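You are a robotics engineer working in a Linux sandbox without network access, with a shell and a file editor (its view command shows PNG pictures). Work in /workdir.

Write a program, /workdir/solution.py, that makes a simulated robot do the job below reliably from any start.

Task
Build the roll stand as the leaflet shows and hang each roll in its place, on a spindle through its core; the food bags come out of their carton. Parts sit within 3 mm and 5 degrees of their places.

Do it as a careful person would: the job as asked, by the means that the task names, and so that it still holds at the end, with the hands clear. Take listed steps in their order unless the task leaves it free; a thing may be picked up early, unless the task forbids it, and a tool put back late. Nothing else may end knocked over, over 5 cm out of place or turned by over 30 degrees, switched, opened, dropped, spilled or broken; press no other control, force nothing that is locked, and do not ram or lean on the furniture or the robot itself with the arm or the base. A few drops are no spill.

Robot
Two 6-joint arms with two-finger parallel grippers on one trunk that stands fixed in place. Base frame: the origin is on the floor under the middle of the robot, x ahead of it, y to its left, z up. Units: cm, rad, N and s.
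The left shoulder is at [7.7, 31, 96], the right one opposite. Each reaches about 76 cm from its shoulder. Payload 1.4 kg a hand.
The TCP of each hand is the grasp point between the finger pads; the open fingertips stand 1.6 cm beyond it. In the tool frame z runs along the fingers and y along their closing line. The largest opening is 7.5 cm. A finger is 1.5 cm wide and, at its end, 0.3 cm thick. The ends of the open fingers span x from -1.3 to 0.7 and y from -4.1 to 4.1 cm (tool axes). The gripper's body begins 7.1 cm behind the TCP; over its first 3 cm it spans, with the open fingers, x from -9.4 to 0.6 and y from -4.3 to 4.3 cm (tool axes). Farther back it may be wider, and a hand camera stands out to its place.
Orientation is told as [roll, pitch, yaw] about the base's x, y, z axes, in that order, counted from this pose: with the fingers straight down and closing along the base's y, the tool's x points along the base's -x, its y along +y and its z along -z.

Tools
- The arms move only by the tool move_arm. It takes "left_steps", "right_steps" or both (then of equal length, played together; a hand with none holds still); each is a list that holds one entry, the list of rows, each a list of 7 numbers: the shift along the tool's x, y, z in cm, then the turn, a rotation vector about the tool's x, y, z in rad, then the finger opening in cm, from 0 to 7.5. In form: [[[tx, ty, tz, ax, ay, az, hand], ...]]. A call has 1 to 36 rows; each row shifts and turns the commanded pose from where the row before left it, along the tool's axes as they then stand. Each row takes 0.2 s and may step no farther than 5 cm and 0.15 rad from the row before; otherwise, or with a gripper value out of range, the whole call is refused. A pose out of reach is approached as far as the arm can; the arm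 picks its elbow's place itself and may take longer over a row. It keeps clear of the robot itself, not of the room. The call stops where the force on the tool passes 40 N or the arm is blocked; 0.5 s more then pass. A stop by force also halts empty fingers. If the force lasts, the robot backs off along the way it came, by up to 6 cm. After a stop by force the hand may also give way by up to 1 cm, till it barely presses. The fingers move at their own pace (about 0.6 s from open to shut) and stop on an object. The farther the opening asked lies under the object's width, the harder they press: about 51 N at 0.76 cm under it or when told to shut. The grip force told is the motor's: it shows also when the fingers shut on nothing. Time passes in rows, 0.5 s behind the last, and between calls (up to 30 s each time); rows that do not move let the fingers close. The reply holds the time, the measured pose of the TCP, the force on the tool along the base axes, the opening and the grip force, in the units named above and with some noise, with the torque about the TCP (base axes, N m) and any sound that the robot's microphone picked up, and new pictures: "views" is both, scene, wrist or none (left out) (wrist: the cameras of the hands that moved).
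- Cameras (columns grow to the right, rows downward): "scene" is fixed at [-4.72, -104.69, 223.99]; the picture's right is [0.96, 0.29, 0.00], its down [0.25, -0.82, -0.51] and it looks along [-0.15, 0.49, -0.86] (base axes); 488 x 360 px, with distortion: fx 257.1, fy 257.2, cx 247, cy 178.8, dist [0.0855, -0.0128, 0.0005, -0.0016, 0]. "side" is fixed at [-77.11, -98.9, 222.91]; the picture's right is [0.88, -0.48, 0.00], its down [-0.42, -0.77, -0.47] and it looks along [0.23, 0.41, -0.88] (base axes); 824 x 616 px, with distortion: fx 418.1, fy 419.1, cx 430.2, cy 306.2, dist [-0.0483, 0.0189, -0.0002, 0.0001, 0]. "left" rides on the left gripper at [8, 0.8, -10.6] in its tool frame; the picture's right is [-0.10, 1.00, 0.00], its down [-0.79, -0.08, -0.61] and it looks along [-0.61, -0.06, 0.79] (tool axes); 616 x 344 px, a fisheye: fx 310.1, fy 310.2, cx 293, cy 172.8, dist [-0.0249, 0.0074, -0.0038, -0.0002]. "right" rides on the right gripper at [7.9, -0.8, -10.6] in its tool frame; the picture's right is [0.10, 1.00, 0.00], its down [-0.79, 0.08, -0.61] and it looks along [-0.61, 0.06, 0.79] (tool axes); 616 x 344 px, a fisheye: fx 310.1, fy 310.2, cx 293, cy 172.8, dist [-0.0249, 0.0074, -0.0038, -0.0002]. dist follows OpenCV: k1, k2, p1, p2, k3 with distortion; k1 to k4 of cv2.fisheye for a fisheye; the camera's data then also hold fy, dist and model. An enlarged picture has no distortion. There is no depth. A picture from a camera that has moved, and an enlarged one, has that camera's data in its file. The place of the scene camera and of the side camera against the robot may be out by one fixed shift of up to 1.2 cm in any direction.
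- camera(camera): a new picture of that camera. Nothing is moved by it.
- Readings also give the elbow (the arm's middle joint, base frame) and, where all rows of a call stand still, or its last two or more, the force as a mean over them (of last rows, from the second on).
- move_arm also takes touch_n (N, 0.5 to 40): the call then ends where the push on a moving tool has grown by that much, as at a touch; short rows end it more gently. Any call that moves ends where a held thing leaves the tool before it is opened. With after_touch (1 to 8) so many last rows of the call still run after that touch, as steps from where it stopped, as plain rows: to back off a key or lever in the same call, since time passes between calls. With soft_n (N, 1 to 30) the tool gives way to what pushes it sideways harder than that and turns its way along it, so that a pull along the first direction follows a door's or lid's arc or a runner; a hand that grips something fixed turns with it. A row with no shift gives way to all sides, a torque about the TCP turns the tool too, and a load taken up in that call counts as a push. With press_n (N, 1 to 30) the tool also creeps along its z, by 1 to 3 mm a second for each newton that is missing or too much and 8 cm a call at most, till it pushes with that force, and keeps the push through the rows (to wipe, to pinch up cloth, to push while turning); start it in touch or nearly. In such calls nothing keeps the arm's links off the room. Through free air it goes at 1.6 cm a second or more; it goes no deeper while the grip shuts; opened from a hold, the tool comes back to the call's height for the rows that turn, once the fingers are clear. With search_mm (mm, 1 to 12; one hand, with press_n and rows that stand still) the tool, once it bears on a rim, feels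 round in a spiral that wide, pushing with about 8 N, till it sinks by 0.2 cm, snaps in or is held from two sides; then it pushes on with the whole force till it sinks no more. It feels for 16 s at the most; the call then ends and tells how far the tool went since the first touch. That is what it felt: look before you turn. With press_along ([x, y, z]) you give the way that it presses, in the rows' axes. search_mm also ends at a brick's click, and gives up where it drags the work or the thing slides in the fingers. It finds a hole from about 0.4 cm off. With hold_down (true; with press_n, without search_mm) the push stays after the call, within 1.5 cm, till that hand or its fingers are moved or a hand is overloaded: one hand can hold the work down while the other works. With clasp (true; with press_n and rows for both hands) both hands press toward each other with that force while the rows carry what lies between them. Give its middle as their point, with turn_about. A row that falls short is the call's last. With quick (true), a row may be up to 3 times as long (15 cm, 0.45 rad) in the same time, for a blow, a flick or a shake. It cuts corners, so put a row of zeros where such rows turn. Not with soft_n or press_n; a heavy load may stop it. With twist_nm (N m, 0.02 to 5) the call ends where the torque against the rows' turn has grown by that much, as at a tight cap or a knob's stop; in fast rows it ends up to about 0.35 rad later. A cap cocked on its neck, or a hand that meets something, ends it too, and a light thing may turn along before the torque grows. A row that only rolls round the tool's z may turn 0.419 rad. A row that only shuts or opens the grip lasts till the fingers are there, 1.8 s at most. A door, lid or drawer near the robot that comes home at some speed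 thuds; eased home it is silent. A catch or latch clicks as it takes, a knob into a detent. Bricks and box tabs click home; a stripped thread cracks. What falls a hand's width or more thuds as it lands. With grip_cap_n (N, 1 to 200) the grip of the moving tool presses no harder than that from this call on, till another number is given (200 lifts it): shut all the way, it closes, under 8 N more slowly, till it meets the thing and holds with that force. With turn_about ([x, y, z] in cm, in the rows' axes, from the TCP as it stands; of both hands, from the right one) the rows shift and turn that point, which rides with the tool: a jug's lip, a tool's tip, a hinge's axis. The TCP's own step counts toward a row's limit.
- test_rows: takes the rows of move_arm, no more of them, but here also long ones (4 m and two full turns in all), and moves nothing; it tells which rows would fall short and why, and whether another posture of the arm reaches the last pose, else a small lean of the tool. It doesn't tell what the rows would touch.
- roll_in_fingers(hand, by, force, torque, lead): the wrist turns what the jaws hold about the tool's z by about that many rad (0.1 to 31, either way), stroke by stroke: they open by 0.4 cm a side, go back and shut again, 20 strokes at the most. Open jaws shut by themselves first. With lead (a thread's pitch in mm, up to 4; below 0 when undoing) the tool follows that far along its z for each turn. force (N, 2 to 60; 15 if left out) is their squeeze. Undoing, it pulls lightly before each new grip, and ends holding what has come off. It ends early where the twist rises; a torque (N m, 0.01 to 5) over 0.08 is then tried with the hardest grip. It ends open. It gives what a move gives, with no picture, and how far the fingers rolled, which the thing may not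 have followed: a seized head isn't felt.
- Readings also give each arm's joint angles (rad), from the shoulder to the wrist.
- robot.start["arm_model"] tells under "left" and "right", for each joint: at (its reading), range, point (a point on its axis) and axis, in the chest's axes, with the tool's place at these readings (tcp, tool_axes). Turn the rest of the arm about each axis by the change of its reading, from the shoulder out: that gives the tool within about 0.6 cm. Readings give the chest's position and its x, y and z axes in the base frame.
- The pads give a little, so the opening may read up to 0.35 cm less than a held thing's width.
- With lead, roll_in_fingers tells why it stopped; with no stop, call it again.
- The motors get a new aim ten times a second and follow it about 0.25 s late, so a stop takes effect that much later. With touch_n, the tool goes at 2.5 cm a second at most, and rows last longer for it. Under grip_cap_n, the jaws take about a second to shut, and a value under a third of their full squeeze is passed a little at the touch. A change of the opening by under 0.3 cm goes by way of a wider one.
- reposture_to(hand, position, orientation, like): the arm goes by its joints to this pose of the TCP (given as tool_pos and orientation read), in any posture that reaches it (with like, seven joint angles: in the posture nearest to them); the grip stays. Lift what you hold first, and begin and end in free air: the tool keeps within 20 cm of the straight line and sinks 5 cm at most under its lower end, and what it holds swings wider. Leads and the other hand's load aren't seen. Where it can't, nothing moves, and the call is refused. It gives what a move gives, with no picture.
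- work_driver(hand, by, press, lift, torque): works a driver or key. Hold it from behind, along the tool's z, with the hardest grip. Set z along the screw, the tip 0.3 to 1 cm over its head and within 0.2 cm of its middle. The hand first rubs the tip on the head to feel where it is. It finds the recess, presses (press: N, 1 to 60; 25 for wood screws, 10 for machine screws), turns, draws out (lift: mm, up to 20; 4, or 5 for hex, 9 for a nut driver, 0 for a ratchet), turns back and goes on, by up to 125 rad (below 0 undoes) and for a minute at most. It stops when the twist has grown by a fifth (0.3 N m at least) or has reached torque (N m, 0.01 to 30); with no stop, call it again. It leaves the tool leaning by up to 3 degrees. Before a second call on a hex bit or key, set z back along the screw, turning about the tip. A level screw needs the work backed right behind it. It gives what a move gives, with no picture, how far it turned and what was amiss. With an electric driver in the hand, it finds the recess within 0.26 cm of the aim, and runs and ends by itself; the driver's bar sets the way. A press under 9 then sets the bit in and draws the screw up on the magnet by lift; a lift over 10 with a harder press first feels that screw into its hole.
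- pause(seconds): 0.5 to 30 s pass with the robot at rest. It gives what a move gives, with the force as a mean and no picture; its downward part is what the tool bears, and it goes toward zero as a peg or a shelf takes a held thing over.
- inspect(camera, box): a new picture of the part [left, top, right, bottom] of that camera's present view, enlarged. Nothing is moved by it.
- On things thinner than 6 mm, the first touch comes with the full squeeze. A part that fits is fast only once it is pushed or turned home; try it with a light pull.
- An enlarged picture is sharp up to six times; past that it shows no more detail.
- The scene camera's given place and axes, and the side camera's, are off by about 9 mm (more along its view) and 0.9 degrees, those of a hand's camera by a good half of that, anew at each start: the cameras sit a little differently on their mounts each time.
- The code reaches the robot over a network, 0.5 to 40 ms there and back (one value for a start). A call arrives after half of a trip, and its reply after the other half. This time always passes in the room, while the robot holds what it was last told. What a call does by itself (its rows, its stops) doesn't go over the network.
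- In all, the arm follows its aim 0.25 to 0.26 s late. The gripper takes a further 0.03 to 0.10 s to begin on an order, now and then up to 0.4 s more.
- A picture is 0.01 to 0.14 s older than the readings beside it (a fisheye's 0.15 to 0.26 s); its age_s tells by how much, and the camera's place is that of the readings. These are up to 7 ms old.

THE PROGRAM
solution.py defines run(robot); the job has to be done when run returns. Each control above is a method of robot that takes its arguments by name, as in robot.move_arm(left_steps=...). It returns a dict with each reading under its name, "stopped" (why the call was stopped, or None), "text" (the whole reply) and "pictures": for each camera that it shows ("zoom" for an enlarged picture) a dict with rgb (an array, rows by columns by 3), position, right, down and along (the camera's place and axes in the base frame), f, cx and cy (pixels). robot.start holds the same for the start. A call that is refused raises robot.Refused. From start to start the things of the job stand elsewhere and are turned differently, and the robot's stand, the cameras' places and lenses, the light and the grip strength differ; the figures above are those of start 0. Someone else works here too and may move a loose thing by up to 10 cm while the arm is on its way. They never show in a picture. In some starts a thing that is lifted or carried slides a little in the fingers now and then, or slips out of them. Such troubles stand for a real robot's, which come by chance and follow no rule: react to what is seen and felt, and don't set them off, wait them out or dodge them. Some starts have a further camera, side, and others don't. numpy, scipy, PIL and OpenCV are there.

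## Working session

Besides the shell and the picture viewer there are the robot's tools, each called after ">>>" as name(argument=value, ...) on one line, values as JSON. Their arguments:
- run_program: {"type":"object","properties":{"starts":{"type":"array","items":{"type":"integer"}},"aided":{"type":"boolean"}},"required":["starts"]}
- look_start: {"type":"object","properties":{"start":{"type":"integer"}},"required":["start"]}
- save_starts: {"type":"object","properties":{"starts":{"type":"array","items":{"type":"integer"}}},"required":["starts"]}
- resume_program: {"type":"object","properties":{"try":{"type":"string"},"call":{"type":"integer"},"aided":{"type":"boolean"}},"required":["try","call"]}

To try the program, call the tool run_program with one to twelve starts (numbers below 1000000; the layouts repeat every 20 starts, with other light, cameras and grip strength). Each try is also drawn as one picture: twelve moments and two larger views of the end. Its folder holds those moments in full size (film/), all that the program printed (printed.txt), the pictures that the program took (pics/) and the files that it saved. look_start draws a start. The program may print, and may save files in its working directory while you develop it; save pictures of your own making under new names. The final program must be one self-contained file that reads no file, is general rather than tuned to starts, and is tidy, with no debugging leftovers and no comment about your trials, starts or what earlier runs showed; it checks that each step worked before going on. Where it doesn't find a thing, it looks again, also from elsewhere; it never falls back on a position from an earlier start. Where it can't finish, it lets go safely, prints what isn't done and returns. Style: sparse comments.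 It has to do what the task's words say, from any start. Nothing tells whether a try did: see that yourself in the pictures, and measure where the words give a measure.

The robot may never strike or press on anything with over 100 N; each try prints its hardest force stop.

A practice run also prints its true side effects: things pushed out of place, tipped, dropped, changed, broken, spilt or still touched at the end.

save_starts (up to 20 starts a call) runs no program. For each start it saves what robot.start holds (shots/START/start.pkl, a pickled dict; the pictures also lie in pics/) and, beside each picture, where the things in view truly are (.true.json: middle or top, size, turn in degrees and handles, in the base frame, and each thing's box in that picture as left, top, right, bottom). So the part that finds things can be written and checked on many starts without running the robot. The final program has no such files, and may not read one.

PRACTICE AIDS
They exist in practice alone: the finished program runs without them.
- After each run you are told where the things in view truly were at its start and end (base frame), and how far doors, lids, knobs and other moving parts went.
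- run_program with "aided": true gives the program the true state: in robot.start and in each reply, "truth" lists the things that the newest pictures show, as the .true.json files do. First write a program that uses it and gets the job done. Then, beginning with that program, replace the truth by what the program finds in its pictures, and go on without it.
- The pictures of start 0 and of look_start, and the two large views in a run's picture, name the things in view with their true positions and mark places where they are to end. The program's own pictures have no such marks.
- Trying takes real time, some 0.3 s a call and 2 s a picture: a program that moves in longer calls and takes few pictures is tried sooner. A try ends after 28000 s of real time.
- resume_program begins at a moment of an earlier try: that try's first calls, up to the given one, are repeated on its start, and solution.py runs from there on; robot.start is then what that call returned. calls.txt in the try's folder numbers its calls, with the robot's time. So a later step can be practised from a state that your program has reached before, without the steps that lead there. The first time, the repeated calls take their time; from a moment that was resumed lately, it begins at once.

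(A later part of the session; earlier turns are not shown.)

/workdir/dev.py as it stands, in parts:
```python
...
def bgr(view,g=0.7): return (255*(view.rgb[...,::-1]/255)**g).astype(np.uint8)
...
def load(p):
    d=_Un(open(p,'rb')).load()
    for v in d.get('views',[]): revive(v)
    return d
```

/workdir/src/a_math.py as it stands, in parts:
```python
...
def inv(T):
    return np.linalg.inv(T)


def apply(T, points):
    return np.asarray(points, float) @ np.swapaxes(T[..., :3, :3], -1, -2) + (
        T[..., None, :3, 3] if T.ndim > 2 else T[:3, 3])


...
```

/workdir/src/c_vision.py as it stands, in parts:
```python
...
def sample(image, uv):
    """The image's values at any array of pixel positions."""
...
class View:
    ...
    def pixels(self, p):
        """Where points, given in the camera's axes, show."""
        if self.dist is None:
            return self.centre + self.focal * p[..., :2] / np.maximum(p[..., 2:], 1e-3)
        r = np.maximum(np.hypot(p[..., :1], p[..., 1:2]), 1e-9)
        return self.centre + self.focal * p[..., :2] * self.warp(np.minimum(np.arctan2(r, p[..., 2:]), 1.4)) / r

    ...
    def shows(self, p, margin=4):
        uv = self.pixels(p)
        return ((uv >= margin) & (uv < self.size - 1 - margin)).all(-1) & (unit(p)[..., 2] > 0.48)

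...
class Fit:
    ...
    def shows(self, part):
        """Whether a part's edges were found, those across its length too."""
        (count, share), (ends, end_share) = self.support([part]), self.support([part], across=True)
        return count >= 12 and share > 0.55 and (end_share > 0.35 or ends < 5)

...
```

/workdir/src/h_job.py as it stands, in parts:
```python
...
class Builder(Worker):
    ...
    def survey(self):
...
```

```bash
cd /workdir && sed -n 175,400p src/f_sight.py && cat src/g_skills.py
```

```text
        fixed = [nominal, Part("leaflet", LEAFLET, shift())] + racked(nominal)
        spots = np.column_stack(grid(np.arange(-30, 50, 0.8), np.arange(-80, 80, 0.8), 0.0))

        def chances(source, scene):
            colour = cast(along(source), unit(spots - source), scene)[2].reshape(100, 200)
            return (AKIN / AKIN.sum(1, keepdims=True))[np.where(colour == OTHER, GREY, colour)]

        def score(d):
            camera = inv(nudge(pivot, d) @ inv(pivot) @ guess) @ eye
            slant = rays @ np.swapaxes(camera[:, :3, :3], 1, 2)
            ground = camera[:, None, :2, 3] - slant[..., :2] / slant[..., 2:] * camera[:, None, 2:3, 3]
            cell = np.clip(((ground - spots[0, :2]) / 0.8).round(), 0, (99, 199)).astype(int)
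            return odds[cell[..., 0], cell[..., 1], seen].mean(1)

        for blur, widths in ((2.5, [*widths[:2], 0.1, 0.01, 0.01, widths[2]]), (1.2, [4, 4, 2.5, 0.1, 0.1, 0.1]),
                             (0.7, [2, 2, 1.5, 0.05, 0.05, 0.05])):
            bare, full = (chances((inv(guess) @ eye)[:3, 3], scene) for scene in (fixed, fixed + laid_out(nominal)))
            loose = cv2.GaussianBlur(np.maximum(full - bare, 0), (0, 0), 4)
            chance = cv2.GaussianBlur(bare, (0, 0), blur) * (1 - loose.sum(-1, keepdims=True)) + loose
            odds = np.log(chance + 0.02)
            best = climb(score, widths)
            merit, guess = score(best[None])[0], nudge(pivot, best) @ inv(pivot) @ guess
        level = nudge(along(eye[:3, 3]), np.r_[0, 0, 0, np.cross(guess[:3, 2], Z)]) @ along(-eye[:3, 3])
        board = flat_pose(*(level @ guess)[:2, 3], BOARD_Z, heading(level @ guess))
        return board, board @ inv(guess) @ eye, merit

    def take_bearings(self, hand, first):
        """Calibrates a camera and ties its hand to the board. The first hand also fixes the board's place."""
        self.jaws(hand, 6.0)
        tried, calibrated = [], False
        for _ in range(5):
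            strip = [self.patch(-17, 14, y, y + 30) for y in (-45, -15, 15)]
            self.watch(hand, strip, span=(36, 48), margin=7.0, steep=0.7, unlike=tried)
            view, = self.shoot(hand, balance=True)
            calibrated = calibrated or self.calibrate(hand, view)
            board, eye, _ = self.sight_board(hand, view, self.board.pose, (6, 6, 0.12))
            self.board.place = board if first else self.board.place
            before, prior = (hand.mean, hand.cov), hand.doubt()
            hand.place = self.board.pose @ inv(board) @ eye @ inv(hand.camera.place)
            hand.learn(0.25 * prior)
            fit = self.look([hand], views=[view])
            tried.append(view.freeze(self.limbs(*self.hands)).pose)
            if calibrated and fit.good and fit.support([self.board] + self.things)[1] > 0.65:
                return view
            hand.mean, hand.cov = before
        raise Trouble(f"the {hand.name} camera does not find the board")

    def traces(self, views, height):
        """From above, what the known things leave unexplained: colours, and edges as doubled angles."""
        x, y = grid(TABLE_X, TABLE_Y)
        spots = apply(self.board.pose, np.c_[x, y, self.ground(x, y) + height])
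        total, weights = 0, 0.01
        for view in views:
            uv = view.grid(3)
            which = cast(view.pose, view.rays(uv).reshape(-1, 3), self.still() + view.blockers)[1].reshape(uv.shape[:2])
            free = sum(cv2.erode(np.float32(which == k), np.ones((3, 3))) for k, part in enumerate(self.still())
                       if part.name in ("board", "table"))
            p = apply(inv(view.pose), spots).reshape(len(TABLE_X), -1, 3)
            uv, far = view.pixels(p), np.linalg.norm(p, axis=-1)
            weight = view.shows(p) * sample(free, (uv - 1) / 3) ** 2
            weight = (weight * ((view.pose[2, 3] - BOARD_Z - height) * 35 / far ** 2) ** 4)[..., None]
            a, b = np.gradient(np.log(sample(view.rgb, uv) + 20), axis=(0, 1))
            edges = np.stack([(a * a - b * b).sum(-1), 2 * (a * b).sum(-1)], -1)
            edges /= (a * a + b * b).sum(-1, keepdims=True) + 0.004
            total, weights = total + weight * np.dstack([edges, sample(view.colours, uv)]), weights + weight
        return np.float32(total / weights), np.float32(0.01 / weights[..., 0])

    @staticmethod
    def ground(x, y):
        """The height of the board or the table, in the board's axes."""
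        return np.where((x > BOARD.low[0]) & (abs(y) < BOARD.high[1]), 0, TABLE_Z - BOARD_Z)

    def likely_places(self, views, shape, count):
        """Poses in the board's axes at which something of this shape's size and colour seems to lie."""
        (length, width, height), middle = (shape.high - shape.low) / 2, (shape.high + shape.low) / 2
        traces, unseen = self.traces(views, height)
        colour = traces[..., 2:] @ AKIN[np.unique(shape.colours)].max(0) + 0.4 * unseen
        reach = int(np.hypot(length + 2, width + 2) / CELL)
        x, y = np.mgrid[-reach:reach + 1, -reach:reach + 1] * CELL
        angles, scores = np.arange(48) * np.pi / 48, []
        for angle in angles:
            u, v = x * np.cos(angle) + y * np.sin(angle), y * np.cos(angle) - x * np.sin(angle)
            lengthwise = -traces[..., 0] * np.cos(2 * angle, dtype="f") - traces[..., 1] * np.sin(2 * angle, dtype="f")

            def mean(image, mask):
                return cv2.filter2D(image, -1, np.float32(mask / mask.sum()), borderType=cv2.BORDER_CONSTANT)

            sides = [mean(lengthwise, (abs(u) < length) & (abs(v - s * (width + 0.1)) < 0.4)) for s in (-1, 1)]
            ends = mean(-lengthwise, (abs(abs(u) - length) < 0.5) & (abs(v) < width))
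            inside = mean(colour, (abs(u) < length) & (abs(v) < 0.85 * width))
            out = np.maximum((abs(u) - length) / 2, abs(v) - width - 0.2)
            scores.append(inside * (np.minimum(*sides) + 0.4 * ends + inside - mean(colour, (out > 0.2) & (out < 1))))
        scores, places = np.array(scores) * (TABLE_X > BOARD.low[0])[:, None], []
        for _ in range(count):
            k, i, j = np.unravel_index(scores.argmax(), scores.shape)
            scores[np.arange(k - 3, k + 4) % 48, max(i - 5, 0):i + 6, max(j - 5, 0):j + 6] = -9
            floor = self.ground(TABLE_X[i], TABLE_Y[j]) + height
            for flip in (0, np.pi)[:1 + (shape is CARTON)]:
                places.append(flat_pose(TABLE_X[i], TABLE_Y[j], floor, angles[k] + flip) @ along(-middle))
        return places

    def try_place(self, part, views, doubt):
        """Fits a part that is not among the known things; tells how well it shows there, up to about 1."""
        points = apply(part.pose, part.shape.skin)
        views = [view for view in views if view.shows(apply(inv(view.pose), points)).mean() > 0.15]
        views = sorted(views, key=lambda view: np.linalg.norm(view.pose[:3, 3] - part.pose[:3, 3]))[:3]
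        if not views:
            return 0.0
        doubts = {part: loosened(part, doubt), **{view.camera: spread(*[0.05] * 3, *[0.1] * 3) for view in views}}
        fit = Fit(views, self.still() + [part], [part], doubts)
        for view in views:
            fit.undo(view.camera)
        (count, share), (ends, end_share) = (fit.support([part], across=a, clear=0.2) for a in (False, True))
        part.doubt = fit.doubt(part) + 4 * SEEN
        merit = 0.7 * share * min(1, count / 30) + 0.3 * end_share * min(1, ends / 8)
        return merit * (0.5 + 0.5 * likeness(part, views, self.still()))

    def detect(self, name, shape, views, guesses=()):
        """Looks for a thing in these views, first at the guessed places. If it is there, it is added to the things."""
        best, found = 0.6, None
        for places in (lambda: guesses, lambda: self.likely_places(views, shape, 5)):
            for place in places():
                part = Part(name, shape, place, self.board)
                merit = self.try_place(part, views, FOUND)
                if merit > best:
                    best, found = merit, part
            if best > 0.8:
                break
        if found:
            self.things.append(found)
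        return found

    def scan(self, region):
        """Adds a view of this part of the table to the recent ones."""
        patch = self.patch(*region)
        hand = min(self.hands, key=lambda h: np.linalg.norm(patch.mean(0) - h.shoulder()) + 25 * bool(h.held))
        if not hand.held:
            self.jaws(hand, OPEN)
        self.make_room(hand, (along(patch.mean(0) + 15 * Z) @ FINGERS_DOWN)[None])
        self.watch(hand, [patch], span=(28, 44), margin=5.0, steep=0.85, unlike=[view.pose for view in self.recent])
        fit = self.look([hand])
        if fit.good:
            self.recent = self.recent[-5:] + [fit.views[0].freeze(self.limbs(*self.hands))]

    def find(self, name, shape, guesses):
        """Looks for a thing in the recent views, then from one place after another, outward from the first guess."""
        x, y = np.clip(guesses[0][:2, 3], (-6, -48), (12, 44))
        regions = sorted(REGIONS, key=lambda r: abs(np.mean(r[2:]) - y))
        for region in [(x - 16, x + 16, y - 13, y + 13)] * 2 + regions[:2] + regions + [None]:
            found = self.recent and self.detect(name, shape, self.recent, guesses)
            if found:
                return found
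            if region:
                self.scan(region)
        raise Trouble(f"the {name} is not to be found")

    def find_board(self):
        guess = flat_pose(47, 0, BOARD_Z, 0)
        sights = [self.sight_board(hand, hand.lens, guess, (22, 28, 0.25)) for hand in self.hands]
        self.board.place = max(sights, key=lambda sight: sight[2])[0]
        self.things = racked(self.board)
        self.recent = [self.take_bearings(self.left, True), self.take_bearings(self.right, False)]

    def place_trunk(self):
        """The room's axes are tied to the board; this puts the robot's body where the shoulders are in them."""
        left, right = self.left.shoulder(), self.right.shoulder()
        middle = (left + right - self.left.chain.points[0] - self.right.chain.points[0]) / 2
        self.trunk.place = flat_pose(*middle[:2], 0, np.arctan2(right[0] - left[0], left[1] - right[1]))


# ---------------------------------------------------------------- handling

TOUCH = 22
SQUEEZE = {"carton": 14, "silver": 35, "brown": 35, "blue": 35, "white": 35}


def grips(xs, zs, leans, spins=0.0, best=(0.0, 0.2), weights=(0.06, 0.6)):
    """Tool poses across a part, in its axes, and what each costs for straying from the best x and lean."""
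    x, z, lean, flip, spin = grid(xs, zs, leans, (0, np.pi), spins)
    poses = turn(X, spin) @ shift(x, 0, z) @ turn(Z, flip) @ turn(Y, -lean) @ FINGERS_DOWN
    return poses, weights[0] * abs(x - best[0]) + weights[1] * abs(lean - best[1]) + 0.8 * abs(spin)


def usual_grips(part):
    leans = np.arange(-0.2, 0.91, 0.1)
    if part.shape is PANEL:
        xs = (-10.3, -6.5, -5.6, -4.7, -1.2, 0, 1.2, 4.7, 5.6)
        poses, cost = grips(xs, 0, leans, best=(1.5, 0.3))
        return shift(z=panel_top(poses[:, 0, 3]) - 2.4) @ poses, cost
    if part.shape is RAIL:
        return grips(np.arange(-8, 8.1, 1), 2.1, leans)
    if part.shape is CARTON:
        return grips(np.arange(-4, 4.1, 1), 3.4, leans, best=(-2, 0.2))
    if part.shape is SPINDLE:
        return grips(np.arange(-8, 8.1, 2), 0.85, leans)
    return grips(np.arange(-4, 4.1, 1), 0.5, leans[:9], (-0.4, -0.2, 0, 0.2, 0.4), best=(0, 0.35), weights=(0.15, 0.8))


def girth(part):
    return 2 * part.shape.high[1]


def backed(poses, distance):
    """Tool poses moved as nearly upward as the fingers' pads allow."""
    closing = poses[..., :3, 1]
    return along(unit(Z - closing * closing[..., 2:]) * np.asarray(distance)[..., None]) @ poses


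def ends_of(part):
    """Points on each end of a part."""
    skin = part.shape.skin
    return [apply(part.pose, skin[side * skin[:, 0] > 0.6 * part.shape.high[0]][::3]) for side in (-1, 1)]


def in_fingers(part):
    return carried(GRIPPED, part.place)


def upright_rod(pose):
    """A rod's pose with its z upward."""
    return along(pose[:3, 3]) @ pointing(pose[:3, 0])


class Worker(Watcher):
    """Picks things up and puts them where they belong."""

    def ease(self, hand, poses, part, play, rise):
        """How well the hand can come down onto the part at these tool poses: 1 is well, 0 is not at all."""
        q = hand.solve(poses)[0]
        ease = np.minimum(hand.reaches(poses, backed(poses, rise)) / 0.12, 1)
        k = np.flatnonzero(ease > 0)
        if len(k):
            around = [p for p in self.still() if not p.rides(part)]
            fingers = finger_skin(min(girth(part) + play, OPEN))
            ease[k] = np.minimum(ease[k], clearance(apply(poses[k], fingers), around) / 0.4)
            k = k[ease[k] > 0]
        if len(k):
            ease[k] = np.minimum(ease[k], (self.gaps(hand, q[k], BODY_SKIN, around) - 0.4) / 1.8)
        return ease

    def choose(self, hand, part, options, goals=(), play=1.2, rise=6.0):
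        """The best of these grips, and its merit. Each goal is a stack of poses of which the part has to get to one."""
        poses, cost = options
        stages = [part.pose[None]] + list(goals)
        room = np.min([hand.reaches(stage[:, None] @ poses).max(0) for stage in stages], axis=0)
        k = np.flatnonzero(room > 0.01)
        k = k[np.argsort(cost[k] - 2 * np.minimum(room[k] / 0.12, 1) + RANDOM.uniform(0, 0.1, len(k)))]
        best = None, -np.inf
        for some in np.array_split(k, len(k) // 40 + 1):
            if not len(some) or 2 - cost[some].min() < best[1]:
                continue
            ease = np.minimum((clearance(apply(poses[some], BODY_SKIN), [Part("", part.shape, shift())]) - 0.4), 1)
            for stage in stages:
                live = np.flatnonzero(ease > 0.05)
                tools = (stage[:, None] @ poses[some[live]]).reshape(-1, 4, 4)
                ease[live] = np.minimum(ease[live], self.ease(hand, tools, part, play, rise).reshape(len(stage), -1).max(0))
            merit = np.where(ease > 0.12, 2 * ease - cost[some], -np.inf)
            best = max(best, (poses[some[merit.argmax()]], merit.max()), key=lambda pair: pair[1])
        return best

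    def recheck(self, hands, doubts):
        """Looks at parts and tells whether each is about where it was thought to be. Wider doubts get a second go."""
        views, movers = self.shoot(*hands), [*doubts, *hands]
        before = [mover.place for mover in movers]
        for scale in (1, 9):
            fit = self.look(hands, {part: scale * doubt for part, doubt in doubts.items()}, views)
            if all(fit.shows(part) for part in doubts):
                return True
            for mover, place in zip(movers, before):
                mover.place = place
        return False

    def lose(self, part, why):
        for thing in [t for t in self.things if t.rides(part)]:
            thing.put(thing.pose, self.board)
            self.forget(thing)
        raise Trouble(why)

    def confirm(self, hand, part):
        """Makes sure of a part's pose, if need be from other places. Tells whether the hand has stayed put."""
        if self.recheck([hand], {part: NUDGED}):
            return True
        eyes = [hand.camera.pose]
        for _ in range(2):
            self.watch(hand, ends_of(part), span=(22, 34), steep=0.8, unlike=eyes)
            eyes.append(hand.camera.pose)
            if self.recheck([hand], {part: NUDGED}):
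                return False
        self.lose(part, f"the {part.name} is not where it was")

    def close_on(self, hand, part, grasp, play=1.2):
        """Looks at the part from just over it, comes down and shuts the fingers on it."""
        self.jaws(hand, OPEN)
        heights = np.arange(2.0, 12.0, 0.5)
        over = backed(part.pose @ grasp, heights)
        free = clearance(apply(over, finger_skin(OPEN)), self.still()) > 1.3
        free &= clearance(apply(over, finger_skin(0.0)), [part]) > 1.3
        height = heights[np.argmax(free)]
        self.go(hand, backed(part.pose @ grasp, height + 1))
        for _ in range(3):
            self.settle(hand, backed(part.pose @ grasp, height), 0.5)
            if not self.confirm(hand, part):
                self.go(hand, backed(part.pose @ grasp, height))
                self.look([hand], {part: SEEN})
                break
            if apart(hand.pose, backed(part.pose @ grasp, height), 10) < 1.2:
                break
        self.jaws(hand, girth(part) + play)
        target = part.pose @ grasp
        self.settle(hand, backed(target, height - 0.8), 0.25)
        if self.slide(hand, backed(target, 0.15), touch_n=TOUCH):
            self.slide(hand, backed(target, height))
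            raise Trouble(f"the fingers met something on their way to the {part.name}")
        self.settle(hand, target, 0.2, 5)
        self.jaws(hand, 0, grip_cap_n=SQUEEZE.get(part.name, 200))
        if abs(hand.width + 0.1 - girth(part)) > 0.3 + 0.06 * girth(part):
            self.jaws(hand, girth(part) + play)
            self.slide(hand, backed(hand.pose, height))
            raise Trouble(f"the fingers did not close on the {part.name}")
        return nudge(grasp, offset(grasp, inv(part.pose) @ hand.pose) * (1, 0, 1, 0, 1, 0))

    def take(self, hand, part, grasp, play=1.2):
        grasp = self.close_on(hand, part, grasp, play)
        part.holder, part.place, part.doubt, hand.held = hand, inv(grasp), SEEN, part
        self.recent = []

    def lift(self, hand, height):
        if self.slide(hand, raised(hand.pose, height), touch_n=30):
            raise Trouble(f"the {hand.held.name} is caught")

    def let_go(self, hand, part, holder, play=1.0):
        """Opens the fingers and draws them off the part."""
        part.put(part.pose, holder)
        hand.held, self.recent = None, []
        self.jaws(hand, girth(part) + play, grip_cap_n=200)
        heights = np.arange(1.5, 9.0, 0.5)
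        free = clearance(apply(backed(hand.pose, heights), finger_skin(0.0)), self.still()) > 1.5
        height = heights[np.argmax(free) if free.any() else -1]
        if self.slide(hand, backed(hand.pose, height), touch_n=TOUCH):
            raise Trouble(f"the {hand.name} hand is caught at the {part.name}")

    def carrying(self, hand, part, pose):
        """The tool pose that brings a held part to this pose."""
        return pose @ inv(part.pose) @ hand.pose

    def put_down(self, hand, pose):
        """Sets the held part down at this pose on the board or the table."""
        part = hand.held
        self.go(hand, self.carrying(hand, part, raised(pose, 3.5)), straight=True)
        self.look([hand], {part: SEEN})
        self.settle(hand, self.carrying(hand, part, raised(pose, 1.0)), 0.3)
        self.slide(hand, self.carrying(hand, part, raised(pose, -0.1)), free=False, touch_n=TOUCH)
        if isinstance(part.shape, Rod):
            part.put(upright_rod(part.pose), hand)
        self.let_go(hand, part, self.board)
        part.doubt = NUDGED
```

```bash
cd /workdir && cat src/h_job.py z_dev.py z_run.py t_reach.py dev.py lg.py build.sh; python3 tab2.py
```

```text
# ---------------------------------------------------------------- the stand

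class Seat:
    """A place in the stand, with the poses in the base's axes in which a part fills it.

    The part's ends, at the lever from its middle, meet the joint at the entry's height, and all of it is clear at depth.
    """

    def __init__(self, label, name, places, lever, entry, depth):
        self.label, self.name, self.places = label, name, places
        self.lever, self.entry, self.depth = lever, entry, depth
        self.part = None

    def tilted(self, first, second, x=0.0, first_y=0.0, second_y=0.0):
        """Poses beside the seated one, from the heights and sideways shifts of the part's -x end and +x end."""
        return (shift(x, (first_y + second_y) / 2, (first + second) / 2)
                @ turn(Z, (second_y - first_y) / (2 * self.lever)) @ turn(Y, (first - second) / (2 * self.lever)))

    def way_in(self):
        """One end feels its way in with a sideways sweep, then the other."""
        t = np.linspace(0, 1, 121)
        first = self.entry + np.interp(t, (0, 0.15, 0.5, 0.7), (0.45, -0.4, -0.55, -0.7))
        second = self.entry + np.interp(t, (0, 0.15, 0.5, 0.7, 1), (1.5, 0.65, 0.5, -0.4, -0.6))
        early, late = (np.interp(t, (a, a + 0.05, a + 0.15, a + 0.35), (0, 1, 1, 0)) for a in (0.13, 0.65))
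        sweep = 0.4 * np.sin(2 * np.pi * t / 0.15)
        if self.name == "panel":
            x = np.interp(t, (0.4, 0.55, 1), (0.45, -0.15, 0))
        else:
            x = 0.35 * (early + 0.5 * late) * np.sin(2 * np.pi * t / 0.1)
        return self.tilted(first, second, x, early * sweep, (early + late) * sweep)


ACROSS = turn(Z, [np.pi / 2, -np.pi / 2])


class Builder(Worker):
    """Puts the stand together."""

    def __init__(self, robot):
        super().__init__(robot)
        self.grooves = [Seat(f"{side} panel", "panel", shift(0, [y], FLOOR), 14, 1.0, 1.0)
                        for side, y in (("right", -GROOVE_Y), ("left", GROOVE_Y))]
        self.notches = [Seat(f"{end} rail", "rail", shift(x, 0, FLOOR + z - NOTCH) @ ACROSS, GROOVE_Y, NOTCH, 3.4)
                        for end, x, z in zip(("front", "rear"), (-RAIL_X, RAIL_X), RAIL_SEATS)]
        self.seats = self.grooves + self.notches

    def survey(self):
        self.find_board()
        self.place_trunk()
        for guess in laid_out(self.board):
            self.find(guess.name, guess.shape, [guess.place])
        self.base, = self.named("base")
        if not -0.75 * np.pi < heading(self.base.pose) <= 0.25 * np.pi:
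            self.base.place = self.base.place @ turn(Z, np.pi)
        self.home = self.base.place

    def seat_of(self, part):
        return next((seat for seat in self.seats if seat.part is part), None)

    def align(self, hand, place, within, doubts):
        """Holds the part at this pose in the base's axes, as both cameras see it."""
        part = hand.held
        for _ in range(3):
            self.settle(hand, self.carrying(hand, part, self.base.pose @ place), within, 14)
            if not self.recheck([hand, self.other(hand)], doubts):
                raise Trouble(f"the {part.name} does not show over its place")
            if apart(part.pose, self.base.pose @ place, 14) < 2 * within:
                return

    def insert(self, hand, seat):
        part, observer, way = hand.held, self.other(hand), seat.way_in()
        tools = self.carrying(hand, part, self.base.pose @ seat.places)
        place = seat.places[hand.reaches(tools, raised(tools, seat.depth + 3)).argmax()]
        self.go(hand, self.carrying(hand, part, self.base.pose @ raised(place, seat.depth + 3)), straight=True)
        x, z = grid((10.5, 12, 13.5), (-1, 1, 3))
        mouth = np.c_[x, 0 * x, z + seat.entry]
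        self.watch(observer, [apply(self.base.pose @ place, mouth * (side, 1, 1) + (0, y, 0))
                              for side in (-1, 1) for y in (-0.6, 0.6)], span=(22, 36), steep=0.35,
                   avoid=hand.ghost(self.carrying(hand, part, self.base.pose @ place)))
        doubts = {part: in_fingers(part), self.base: NUDGED}
        for aside in (0, 0.1, -0.1, 0.25, -0.25):
            aim = place @ shift(y=aside)
            self.align(hand, raised(aim @ way[0], seat.depth - seat.entry + 1.5), 0.5, doubts)
            self.align(hand, raised(aim @ way[0], seat.depth - seat.entry), 0.2, {part: 0.25 * doubts[part], self.base: 4 * SEEN})
            if self.enter(hand, seat, aim, doubts):
                self.let_go(hand, part, self.base)
                part.place, part.doubt, seat.part = place, None, part
                return
            self.slide(hand, raised(hand.pose, seat.depth + 1))
        raise Trouble(f"the {seat.label} does not go in")

    def enter(self, hand, seat, place, doubts):
        """Works the held part into its seat, and tells whether it is home."""
        part, hands = hand.held, [hand, self.other(hand)]

        def height():
            self.recheck(hands, doubts)
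            miss = offset(self.base.pose @ place, part.pose)
            return miss[2] + seat.lever * abs(miss[4]) if np.hypot(*miss[:2]) < 0.7 else np.inf

        self.slide(hand, *self.carrying(hand, part, self.base.pose @ place @ seat.way_in()), pace=0.22, free=False)
        if height() > seat.entry - 0.15:
            return False
        for push in (0.5, 1.2):
            t = np.linspace(0, 1, 25)
            z = np.interp(t, (0, 0.7), (seat.entry - 0.6, -push))
            way = seat.tilted(z, z, 0, *[0.15 * np.sin(4 * np.pi * t)] * 2)
            self.slide(hand, *self.carrying(hand, part, self.base.pose @ place @ way), pace=0.3, free=False)
            if height() < 0.35:
                return True
        return False

    def offers(self, seat, sources):
        """The ways to fill a seat, best first: merit, hand, part and grip."""
        ways = []
        for part, hand in itertools.product(sources, self.hands):
            grasp, merit = self.choose(hand, part, usual_grips(part), [self.base.pose @ seat.places])
            ways.append((merit - 0.8 * bool(self.seat_of(part)), hand, part, grasp))
        return sorted(ways, key=lambda way: -way[0])

    def drag(self, place):
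        """Slides the stand to this place on the board, by its front rail."""
        rail = self.notches[0].part
        options = grips((-1, 0, 1), 2.1, np.arange(-0.2, 0.71, 0.1))
        goal = self.board.pose @ place @ rail.place
        (grasp, merit), hand = max(((self.choose(h, rail, options, [goal[None]]), h) for h in self.hands), key=lambda w: w[0][1])
        if grasp is None:
            raise Trouble("no hand can move the stand")
        grasp = self.close_on(hand, rail, grasp)
        self.base.put(self.base.pose, hand)
        self.slide(hand, self.carrying(hand, self.base, self.board.pose @ place), pace=0.8, free=False)
        self.base.put(flat_pose(*self.base.pose[:2, 3], BOARD_Z, heading(self.base.pose)), self.board)
        self.let_go(hand, rail, self.base)
        self.recheck([hand], {self.base: NUDGED})

    def fill(self, seat, twin):
        """Fills a seat. The twin seat serves to pass a part from hand to hand, and as a handle to bring it nearer."""
        sources = [part for part in self.named(seat.name) if not self.seat_of(part)][:1] + [twin.part] * bool(twin.part)
        here, plans = self.base.place, []
        for pull in (0, 3, 6, 9, 12) if seat is self.notches[1] else (0,):
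            self.base.place = shift(-pull) @ self.home if pull else here
            merit, *way = self.offers(seat, sources)[0]
            plans.append((merit - 0.08 * pull - 0.3 * bool(pull), self.base.place, way))
            if merit > 1.5:
                break
        self.base.place = here
        merit, place, (hand, part, grasp) = max(plans, key=lambda plan: plan[0])
        if merit < 0.3 and not twin.part:
            return self.fill(twin, seat)
        if grasp is None:
            raise Trouble(f"no hand can bring the {seat.label} to its place")
        if apart(place, here) > 2:
            return self.drag(place)
        source = self.seat_of(part)
        self.take(hand, part, grasp)
        if source:
            source.part = None
        self.lift(hand, source.depth + 1.5 if source else 3.5)
        self.insert(hand, seat)

    def build(self):
        for pair in (self.grooves, self.notches):
            while not all(seat.part for seat in pair):
                self.fill(*(pair if not pair[0].part else pair[::-1]))
        if apart(self.base.place, self.home) > 2:
            self.drag(self.home)


# ================================================================ development only
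import pickle, time, traceback, os
np.set_printoptions(precision=2, suppress=True, linewidth=200)
import warnings; warnings.filterwarnings('ignore')
_T0 = time.time(); _LOG = open("log.txt", "w"); _N = dict(call=0, look=0, t=0.0); _TRUTH = {}
def log(*a):
    print(f"c{_N['call']}", *a, file=_LOG, flush=True)
def _v(v, n=2): return ','.join(f"{round(float(x), n) + 0:g}" for x in v)
def _fmt(T):
    return f"({_v(T[:3, 3], 1)}|{_v(np.degrees(Rotation.from_matrix(T[:3, :3]).as_euler('xyz')), 0)})"
def _d(d):
    return f"({_v(d[:3])}|{_v(np.degrees(d[3:]), 1)})"
class _Robot:
    def __init__(self, robot): self._r = robot; self.start = robot.start; self.Refused = robot.Refused
    def __getattr__(self, name):
        def f(**kw):
            r = getattr(self._r, name)(**kw); _N['call'] += 1; _N['t'] = r.get('t', _N['t'])
            if 'truth' in r:
                tr = r['truth']; _TRUTH['now'] = tr['things'] if isinstance(tr, dict) else tr
            for k, p in r.get('pictures', {}).items(): _N['pic_' + k] = p
            odd = [l for l in r['text'].split('\n') if not l.startswith(('left_', 'right_', 't:', 'chest', 'left joints', 'right joints')) and l.strip()]
            if name == 'move_arm' and (r['stopped'] or (odd and not r.get('pictures'))): log('   reply', r['stopped'], odd)
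            return r
        return f
def _overlay(view, parts, wanted):
    m = outline(view, parts, wanted); im = cv2.resize((255 * np.clip(view.rgb[..., ::-1] / 255, 0, 1) ** 0.7).astype(np.uint8), None, fx=1.5, fy=1.5, interpolation=cv2.INTER_CUBIC)
    if len(m['uv']):
        pl, me = edges_near(view, m, 4, 3); hit = ((np.abs(pl) < 1.3) & (me > 0.06)).any(1)
        for uv, h in zip(m['uv'], hit):
            cv2.circle(im, tuple(((uv + .5) * 24 - 8).astype(int)), 13, (0, 255, 0) if h else (0, 0, 255), -1, cv2.LINE_AA, 4)
    return im
class _Pick(pickle.Pickler):
    def persistent_id(self, o):
        if isinstance(o, _Robot): return 'robot'
        if isinstance(o, Shape):
            for k, v in _SHAPES.items():
                if v is o: return k
        if isinstance(o, type) and o.__name__ in globals() and globals()[o.__name__] is o and o.__module__ == Part.__module__: return 'class:' + o.__name__
    def reducer_override(self, o):
        if isinstance(o, View): return _blank, (View,), {k: (v.astype(np.uint8) if k == 'rgb' else v) for k, v in {**o.__dict__, 'rgb': o.rgb.clip(0, 255).round()}.items() if k not in ('colours', 'akin')}
        return NotImplemented
_blank = object.__new__
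_SHAPES = {**{k: v for k, v in globals().items() if isinstance(v, Shape)}, **{'roll:' + k: v for k, v in ROLLS.items()}, **{f'finger:{k}': v for k, v in FINGERS.items()}}
def dump(name, o):
    with open(name + '.pkl', 'wb') as f: _Pick(f).dump(o)
_fit_init = Fit.__init__
def _fit(self, views, parts, wanted, doubts, *a, **k):
    t = time.time(); _N['look'] += 1; n = _N['look']
    if KEEP: dump(f"fit{n:03d}", dict(views=views, parts=parts, wanted=wanted, doubts=doubts))
    _fit_init(self, views, parts, wanted, doubts, *a, **k)
    log(f" fit{n} {time.time() - t:.1f}s", *[f"{c}:{s:.2f}" for c, s in (self.support(wanted, v) for v in views)])
    for m, o in zip(self.movers, self.origins):
        ps = [p for p in wanted if p.rides(m)] if isinstance(m, Part) else []
        sup = ' '.join(f"{c}:{s:.2f}" for c, s in (self.support(ps), self.support(ps, across=True))) if ps else ''
        minor = isinstance(m, Part) and m.doubt is not None and np.allclose(doubts[m], loosened(m, m.doubt))
        log(f"    {'~' if minor else '*'}{m.name} {_d(offset(o, m.place))} sd {_d(np.sqrt(np.diag(self.doubt(m))))} {sup}")
    cv2.imwrite(f"fit{n:03d}.jpg", np.vstack([cv2.resize(i, (924, i.shape[0] * 924 // i.shape[1])) for i in (_overlay(v, parts, wanted) for v in views)]), [cv2.IMWRITE_JPEG_QUALITY, 85])
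Fit.__init__ = _fit
KEEP = True
def _trace(cls, *names):
    for name in names:
        def wrap_(f, name=name):
            def g(self, *a, **k):
                def show(x): return x.name if hasattr(x, 'name') else _fmt(x) if isinstance(x, np.ndarray) and x.shape == (4, 4) else f"{x:.2f}" if isinstance(x, float) else x if isinstance(x, (str, int, bool)) else '.'
                log(name, *map(show, a), {kk: show(v) for kk, v in k.items()} or '')
                try: r = f(self, *a, **k)
                except Trouble as e:
                    log('  !!', name, e); raise
                if name in ('settle', 'slide', 'go'):
                    h = a[0]; tg = [x for x in a[1:] if isinstance(x, np.ndarray)][-1]
                    log('    ->', r or '', 'off', _d(offset(tg, h.pose) @ block_diag(tg[:3, :3].T, tg[:3, :3].T)), 'F', _v(h.force, 0), 'w', h.width)
                elif name == 'jaws': log('    -> w', a[0].width)
                elif isinstance(r, (float, bool, str)): log('    ->', r)
                return r
            return g
        if hasattr(cls, name): setattr(cls, name, wrap_(getattr(cls, name)))
_trace(Builder,'go','park','calibrate','find_board','watch','slide','settle','jaws','find','scan','try_place','close_on','take','let_go','insert','align','drag','fill','recheck')
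_lg=Builder.let_go
def _l(self,hand,part,*a,**k):
    log('RELEASE',part.name,_fmt(inv(self.base.pose)@part.pose),_d(offset(np.eye(4),inv(self.base.pose)@part.pose)),'F',_v(hand.force,0));_lg(self,hand,part,*a,**k)
Builder.let_go=_l
KEEP=False
def run(robot):
    c=Builder(_Robot(robot))
    try:
        c.survey()
        for t in c.things[8:]: log(t.name,_fmt(t.place))
        c.build()
    except Exception as e: log(traceback.format_exc());print(repr(e))
    dump('cell',dict(cell=c))
    print([s.label for s in c.seats if s.part],_N['call'],_N['t'],round(time.time()-_T0))
from dev import *
import sys
def cell(s,cls=None):
    r=R();r.start=pickle.load(open(f'shots/{s}/start.pkl','rb'));c=(cls or Worker)(r);L=layout(s)
    c.board.place=flat_pose(*L['org'],BOARD_Z,L['yaw']);c.things=racked(c.board)
    by=L['byaw'];by=by-np.pi if by>np.pi/4 else by
    c.base=Part('base',BASE,None);c.base.put(flat_pose(*L['base'],BOARD_Z,by),c.board);c.things.append(c.base)
    for t in L['T']:
        n=t['name'];y=np.radians(t['yaw'])
        for k in ROLLS:
            if n.startswith(k): p=Part(k,ROLLS[k],None);p.put(flat_pose(*t['centre'],y),c.board);c.things.append(p)
        if 'spindle' in n and t['centre'][2]<75: c.named('spindle')[2].put(flat_pose(*t['centre'],y),c.board)
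    c.things.append(laid_out(c.board)[1]);return c
if __name__=='__main__':
  for s in range(20):
    c=cell(s);t=time.time();o=f"{s:2d} {c.base.pose[:2,3].round()} ";B=c.base.pose
    def f(h,p,goal): 
        g,m=c.choose(h,p,usual_grips(p),[goal]);return '  - ' if g is None or m==-np.inf else f'{m:4.1f}'
    P=c.named('panel');seats=[B@shift(0,y,PLATE) for y in(-GROOVE_Y,GROOVE_Y)]
    o+='R '+f(c.left,P[0],seats[0][None])+' L '+f(c.left,P[0],seats[1][None])
    P[0].put(seats[1],c.base);o+=' relay '+f(c.right,P[0],seats[0][None])
    P[0].put(seats[0],c.base);P[1].put(seats[1],c.base);Q=c.named('rail')
    def rs(k): return c.base.pose@shift((-RAIL_X,RAIL_X)[k],0,PLATE+RAIL_SEATS[k]-NOTCH)@turn(Z,[np.pi/2,-np.pi/2])
    o+=' front '+f(c.left,Q[0],rs(0))+' rear'
    for d in(0,3,6,9,12):
        c.base.put(shift(-d)@B,c.board);o+=' '+f(c.left,Q[1],rs(1))
    o+=' relay'
    for d in(0,3,6,9,12):
        c.base.put(shift(-d)@B,c.board);Q[0].put(rs(0)[0],c.base);o+=' '+f(c.right,Q[0],rs(1))
    print(o,f'{time.time()-t:.0f}s',flush=True)
"""offline helpers"""
import glob,pickle,json,time
for f in sorted(glob.glob('/workdir/src/[a-y]_*.py')): exec(compile(open(f).read(),f,'exec'))
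from lay import layout
from mont import mont
np.set_printoptions(precision=2,suppress=True,linewidth=170)
def rpy(p,o):
    T=shift(*p);T[:3,:3]=Rotation.from_euler('xyz',o).as_matrix();return T@FINGERS_DOWN
class H:
    def __init__(s,pose,mount): s.place=pose;s.mount=mount
    @property
    def pose(s): return s.place
def hand_parts(h,w):
    return [Part('f',FINGERS[s],shift(0,s*w/2,0),h) for s in(-1,1)]+[Part('palm',PALM,np.eye(4),h)]
def truth_parts(s):
    L=layout(s);B=flat_pose(*L['org'],BOARD_Z,L['yaw'])
    P=[Part('board',BOARD,B),Part('rack',RACK,B),Part('leaflet',LEAFLET,B),Part('base',BASE,flat_pose(*L['base'],BOARD_Z,L['byaw']))]
    for t in L['T']:
        n=t['name'];c=t['centre'];y=np.radians(t['yaw'])
        if abs(wrap(y-L['yaw']))<0.012:y=L['yaw']
        if 'panel' in n:P.append(Part('panel',PANEL,flat_pose(c[0],c[1],75,y)))
        if 'rail' in n:P.append(Part('rail',RAIL,flat_pose(c[0],c[1],75.5,y)))
        if 'spindle' in n:P.append(Part('spindle',SPINDLE,flat_pose(*c,y)))
        if 'carton' in n:P+= [Part('carton',CARTON,B@shift(0.3,-40.7,0)),Part('flap',FLAP,B@shift(0.3,-40.7,0))]
        for k in ROLLS:
            if n.startswith(k):P.append(Part(k,ROLLS[k],flat_pose(*c,y)))
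    return P
def draw(view,parts,wanted=None,sc=2,gamma=0.7):
    m=outline(view,parts,wanted or parts);pl,me=edges_near(view,m,4,3)
    im=cv2.resize((255*(view.rgb[...,::-1]/255)**gamma).astype(np.uint8),None,fx=sc,fy=sc,interpolation=cv2.INTER_CUBIC)
    hit=((np.abs(pl)<1.3)&(me>0.06)).any(1)
    for uv,h,sd in zip(m['uv'],hit,m['sides']):
        cv2.circle(im,tuple(((uv+.5)*sc*16-8).astype(int)),14,((0,255,0) if sd[0]!=sd[1] else (255,200,0)) if h else (0,0,255),-1,cv2.LINE_AA,4)
    return im
PAL=np.array([(60,160,60),(60,200,240),(20,80,170),(240,140,40),(170,170,170),(0,0,0),(255,0,255)],np.float32)
def classes(view): return (view.colours@PAL[:6]).astype(np.uint8)
def bgr(view,g=0.7): return (255*(view.rgb[...,::-1]/255)**g).astype(np.uint8)
class R: pass
_SH={**{k:v for k,v in list(globals().items()) if isinstance(v,Shape)},**{'roll:'+k:v for k,v in ROLLS.items()},**{f'finger:{k}':v for k,v in FINGERS.items()}}
class _Un(pickle.Unpickler):
    def persistent_load(s,k): return None if k=='robot' else globals()[k[6:]] if k.startswith('class:') else _SH.get(k)
def revive(v):
    rgb=v.rgb;cam,bl=v.camera,v.blockers;pic=dict(rgb=rgb,f=v.focal[0],fy=v.focal[1],cx=v.centre[0]+.5,cy=v.centre[1]+.5)
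    if v.dist is not None: pic.update(dist=v.dist,model='fisheye')
    G=cv2.GaussianBlur;cv2.GaussianBlur=lambda a,*k:a
    try: v.__init__(pic,cam,np.ones(3,np.float32))
    finally: cv2.GaussianBlur=G
    v.blockers=bl
def load(p):
    d=_Un(open(p,'rb')).load()
    for v in d.get('views',[]): revive(v)
    return d
"""lg.py run_glob level [from_call [to_call]]: level 0 = steps, 1 = +fits/moves summary, 2 = +main movers, 3 = all"""
import sys,glob,re
a=sys.argv;lv=int(a[2]);lo=int(a[3]) if len(a)>3 else 0;hi=int(a[4]) if len(a)>4 else 9999
for f in sorted(glob.glob(f'runs/{a[1]}/log.txt')):
    print('==',f);out=[];c=0
    for l in open(f):
        l=l.rstrip();m=re.match(r'c(\d+) (.*)',l)
        if m: c=int(m[1]);t=m[2]
        else: t=l
        if not lo<=c<=hi: continue
        w=t.split()[0] if t.split() else ''
        k=3 if w.startswith('~') else 2 if w.startswith('*') or w in('settle','try_place','jaws') else 1 if re.match(r'fit\d',w) or w in('slide','go','watch','recheck','align','park','calibrate','close_on','let_go','scan') else None if w=='->' else 0
        if not m and (l.startswith('  ') or l.startswith('Trace')): k=3 if 'line' not in l or ', in g' in l else 0
        if k is None:
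            if last<=lv and out and not (lw=='settle'): out[-1]+=' '+t.strip()
            continue
        last,lw=k,w
        if k<=lv: out.append(f'{c} {t.strip()}'[:230])
    print('\n'.join(out))
#!/bin/bash
# build.sh [dev-suffix]  -> solution.py
cd /workdir; cat src/[a-y]_*.py $@ > solution.py; python3 -c "import ast;ast.parse(open('solution.py').read())" && wc -l solution.py
 0 org 56,0 yaw 0 
 1 org 43,6 yaw 3 | silver b(-4.7,-33.4) z76.5 dyaw -1 
 2 org 47,-8 yaw 3 | spindle b(1.0,50.6) yaw 2.0 
 3 org 52,2 yaw 2 
 4 org 43,-1 yaw 2 | white b(-9.0,-48.7) z75.5 dyaw -11 
 5 org 46,2 yaw -1 | d base b(-0.3,2.6) z76.1 dyaw -1 
 6 org 46,8 yaw 0 | white b(-11.0,-52.3) z75.5 dyaw -7 
 7 org 52,-14 yaw 1 | white b(-8.0,-50.3) z75.6 dyaw 1 
 8 org 48,-3 yaw -2 | white b(-2.4,-51.5) z75.6 dyaw -8 
 9 org 35,11 yaw 0 | blue b(7.3,-25.9) z76.5 dyaw 1 
10 org 41,-13 yaw -0 | white b(-14.9,-39.5) z76.7 dyaw 88 | blue b(4.5,-26.5) z76.5 dyaw 10 
11 org 51,11 yaw -2 | white b(-4.8,-51.5) z75.5 dyaw -13 
12 org 46,12 yaw -2 | silver b(7.3,-33.8) z76.5 dyaw -0 
13 org 52,2 yaw 2 | white b(-8.1,-51.9) z75.5 dyaw -7 
14 org 47,-5 yaw -1 | d base b(-3.1,0.7) z76.1 dyaw -1 | silver b(-4.3,-33.3) z76.5 dyaw 1 
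15 org 51,-7 yaw 3 | d base b(-3.6,0.9) z76.1 dyaw -89 | spindle b(7.9,51.8) yaw 165.0 
16 org 45,-2 yaw -0 | blue b(-2.9,-30.9) z76.5 dyaw -16 | silver b(-4.1,-51.6) z75.3 dyaw -10 
17 org 54,0 yaw -0 | white b(1.0,-47.9) z75.5 dyaw 5 | blue b(6.4,-26.4) z76.5 dyaw 0 | silver b(-6.5,-33.1) z76.5 dyaw 6 
18 org 51,3 yaw 3 
19 org 34,-5 yaw -0 | white b(-14.6,-41.3) z76.7 dyaw -86 | silver b(-0.6,-48.1) z75.3 dyaw -5 
```

View /workdir/start0/pics/000_side.png

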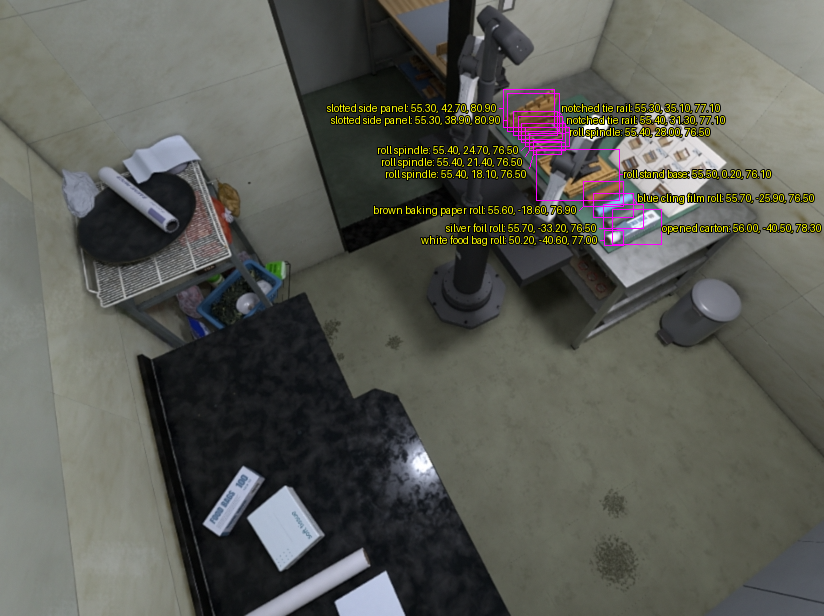

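```bash
cd /workdir && ls runs/020_start1 | head -20; ls runs/020_start1/fit*.jpg | wc -l; cat mont.py lay.py; ls runs/012_start19 runs/012_start16 | head -40; python3 - <<'E'
from dev import *
d=load('runs/012_start19/survey.pkl');print(d.keys())
ims=[bgr(v) for v in d['views']]
cv2.imwrite('v/a.png',np.vstack([np.hstack(ims[0:2]),np.hstack(ims[2:4]),np.hstack(ims[4:6])]))
E
```

```text
calls.txt
film
film.png
fit001.jpg
fit002.jpg
fit003.jpg
fit004.jpg
fit005.jpg
fit006.jpg
fit007.jpg
fit008.jpg
fit009.jpg
fit010.jpg
fit011.jpg
fit012.jpg
fit013.jpg
fit014.jpg
fit015.jpg
fit016.jpg
fit017.jpg
121
import sys,cv2,numpy as np
def mont(paths,cols,out,scale=1.0,labels=None):
    ims=[cv2.imread(p) if isinstance(p,str) else p for p in paths]
    ims=[cv2.resize(i,None,fx=scale,fy=scale,interpolation=cv2.INTER_CUBIC if scale>1 else cv2.INTER_AREA) for i in ims]
    h=max(i.shape[0] for i in ims);w=max(i.shape[1] for i in ims)
    rows=(len(ims)+cols-1)//cols
    M=np.zeros((rows*h,cols*w,3),np.uint8)
    for k,i in enumerate(ims):
        r,c=divmod(k,cols);M[r*h:r*h+i.shape[0],c*w:c*w+i.shape[1]]=i
        lab=labels[k] if labels else (paths[k].split('/')[-1] if isinstance(paths[k],str) else str(k))
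        cv2.putText(M,lab,(c*w+4,r*h+14),cv2.FONT_HERSHEY_SIMPLEX,0.45,(0,255,255),1)
    cv2.imwrite(out,M)
if __name__=='__main__':
    mont(sys.argv[4:],int(sys.argv[2]),sys.argv[1],float(sys.argv[3]))
import json,numpy as np
def things(s):
    seen={}
    for c in ['side','scene','left','right']:
        for t in json.load(open(f'/workdir/shots/{s}/pics/000_{c}.true.json'))['things']: seen[(t['name'],tuple(t['centre']))]=t
    return list(seen.values())
def layout(s):
    T=things(s)
    pan=sorted([t['centre'] for t in T if 'panel' in t['name']],key=lambda c:-c[1])
    br=[t['centre'] for t in T if 'brown' in t['name']][0]
    d=np.array(pan[0])-br;yaw=np.arctan2(-d[0],d[1])
    c,sn=np.cos(yaw),np.sin(yaw)
    org=np.array(pan[0][:2])-42.5*np.array([-sn,c])
    b=[t for t in T if 'stand base' in t['name']][0]
    byaw=np.radians((b['yaw']+90+90)%180-90)
    if np.hypot(*(np.array(b['centre'][:2])-org))<0.5: byaw=yaw
    return dict(org=org,yaw=yaw,base=np.array(b['centre'][:2]),byaw=byaw,T=T)
runs/012_start16:
calls.txt
film
film.png
fit001.jpg
fit001.pkl
fit002.jpg
fit002.pkl
fit003.jpg
fit003.pkl
fit004.jpg
fit004.pkl
fit005.jpg
fit005.pkl
fit006.jpg
fit006.pkl
fit007.jpg
fit007.pkl
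fit008.jpg
fit008.pkl
fit009.jpg
fit009.pkl
fit010.jpg
fit010.pkl
log.txt
pics
printed.txt
solution.py
survey.pkl

runs/012_start19:
calls.txt
film
film.png
fit001.jpg
fit001.pkl
fit002.jpg
fit002.pkl
fit003.jpg
fit003.pkl
dict_keys(['cell', 'views'])
```

View /workdir/v/a.png

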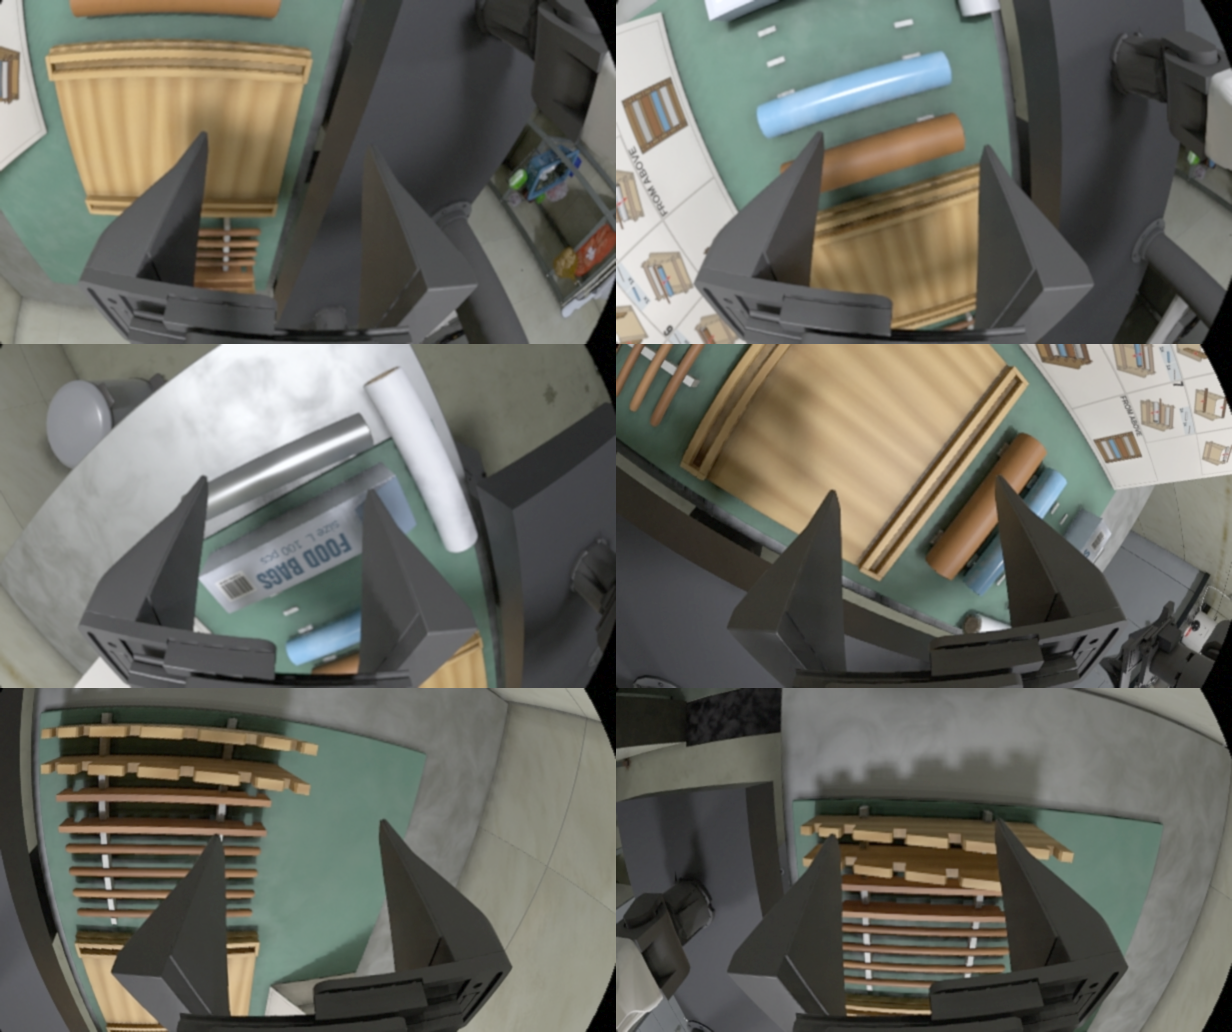

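```bash
cd /workdir && python3 - <<'E'
from dev import *
ims=[]
for s in (19,16):
    d=load(f'runs/012_start{s}/survey.pkl');c=d['cell']
    for v in d['views'][1:4]:
        x,y=np.meshgrid(np.arange(-12,12,0.06),np.arange(-14,-38,-0.06))
        P=apply(c.board.pose,np.stack([x,y,0*x+0.3],-1).reshape(-1,3));p=apply(inv(v.pose),P).reshape(*x.shape,3)
        im=(255*(sample(v.rgb,v.pixels(p))[...,::-1]/255)**0.7).astype(np.uint8)*v.shows(p)[...,None]
        im=np.ascontiguousarray(im)
        for xx in range(-10,12,2):
            for yy in range(-16,-38,-2): cv2.circle(im,(int((xx+12)/0.06),int((-14-yy)/0.06)),1,(0,0,255),-1)
        ims.append(im)
        print(s,(inv(c.board.pose)@v.pose)[:3,3])
cv2.imwrite('v/a.png',np.vstack([np.hstack(ims[:3]),np.hstack(ims[3:])]))
E
```

```text
19 [ -0.89 -31.5   33.53]
19 [ -6.39 -53.24  30.07]
19 [-3.05  5.54 32.04]
16 [  0.75 -19.73  32.49]
16 [ -8.64 -42.84  36.07]
16 [-1.78 -1.67 32.09]
```

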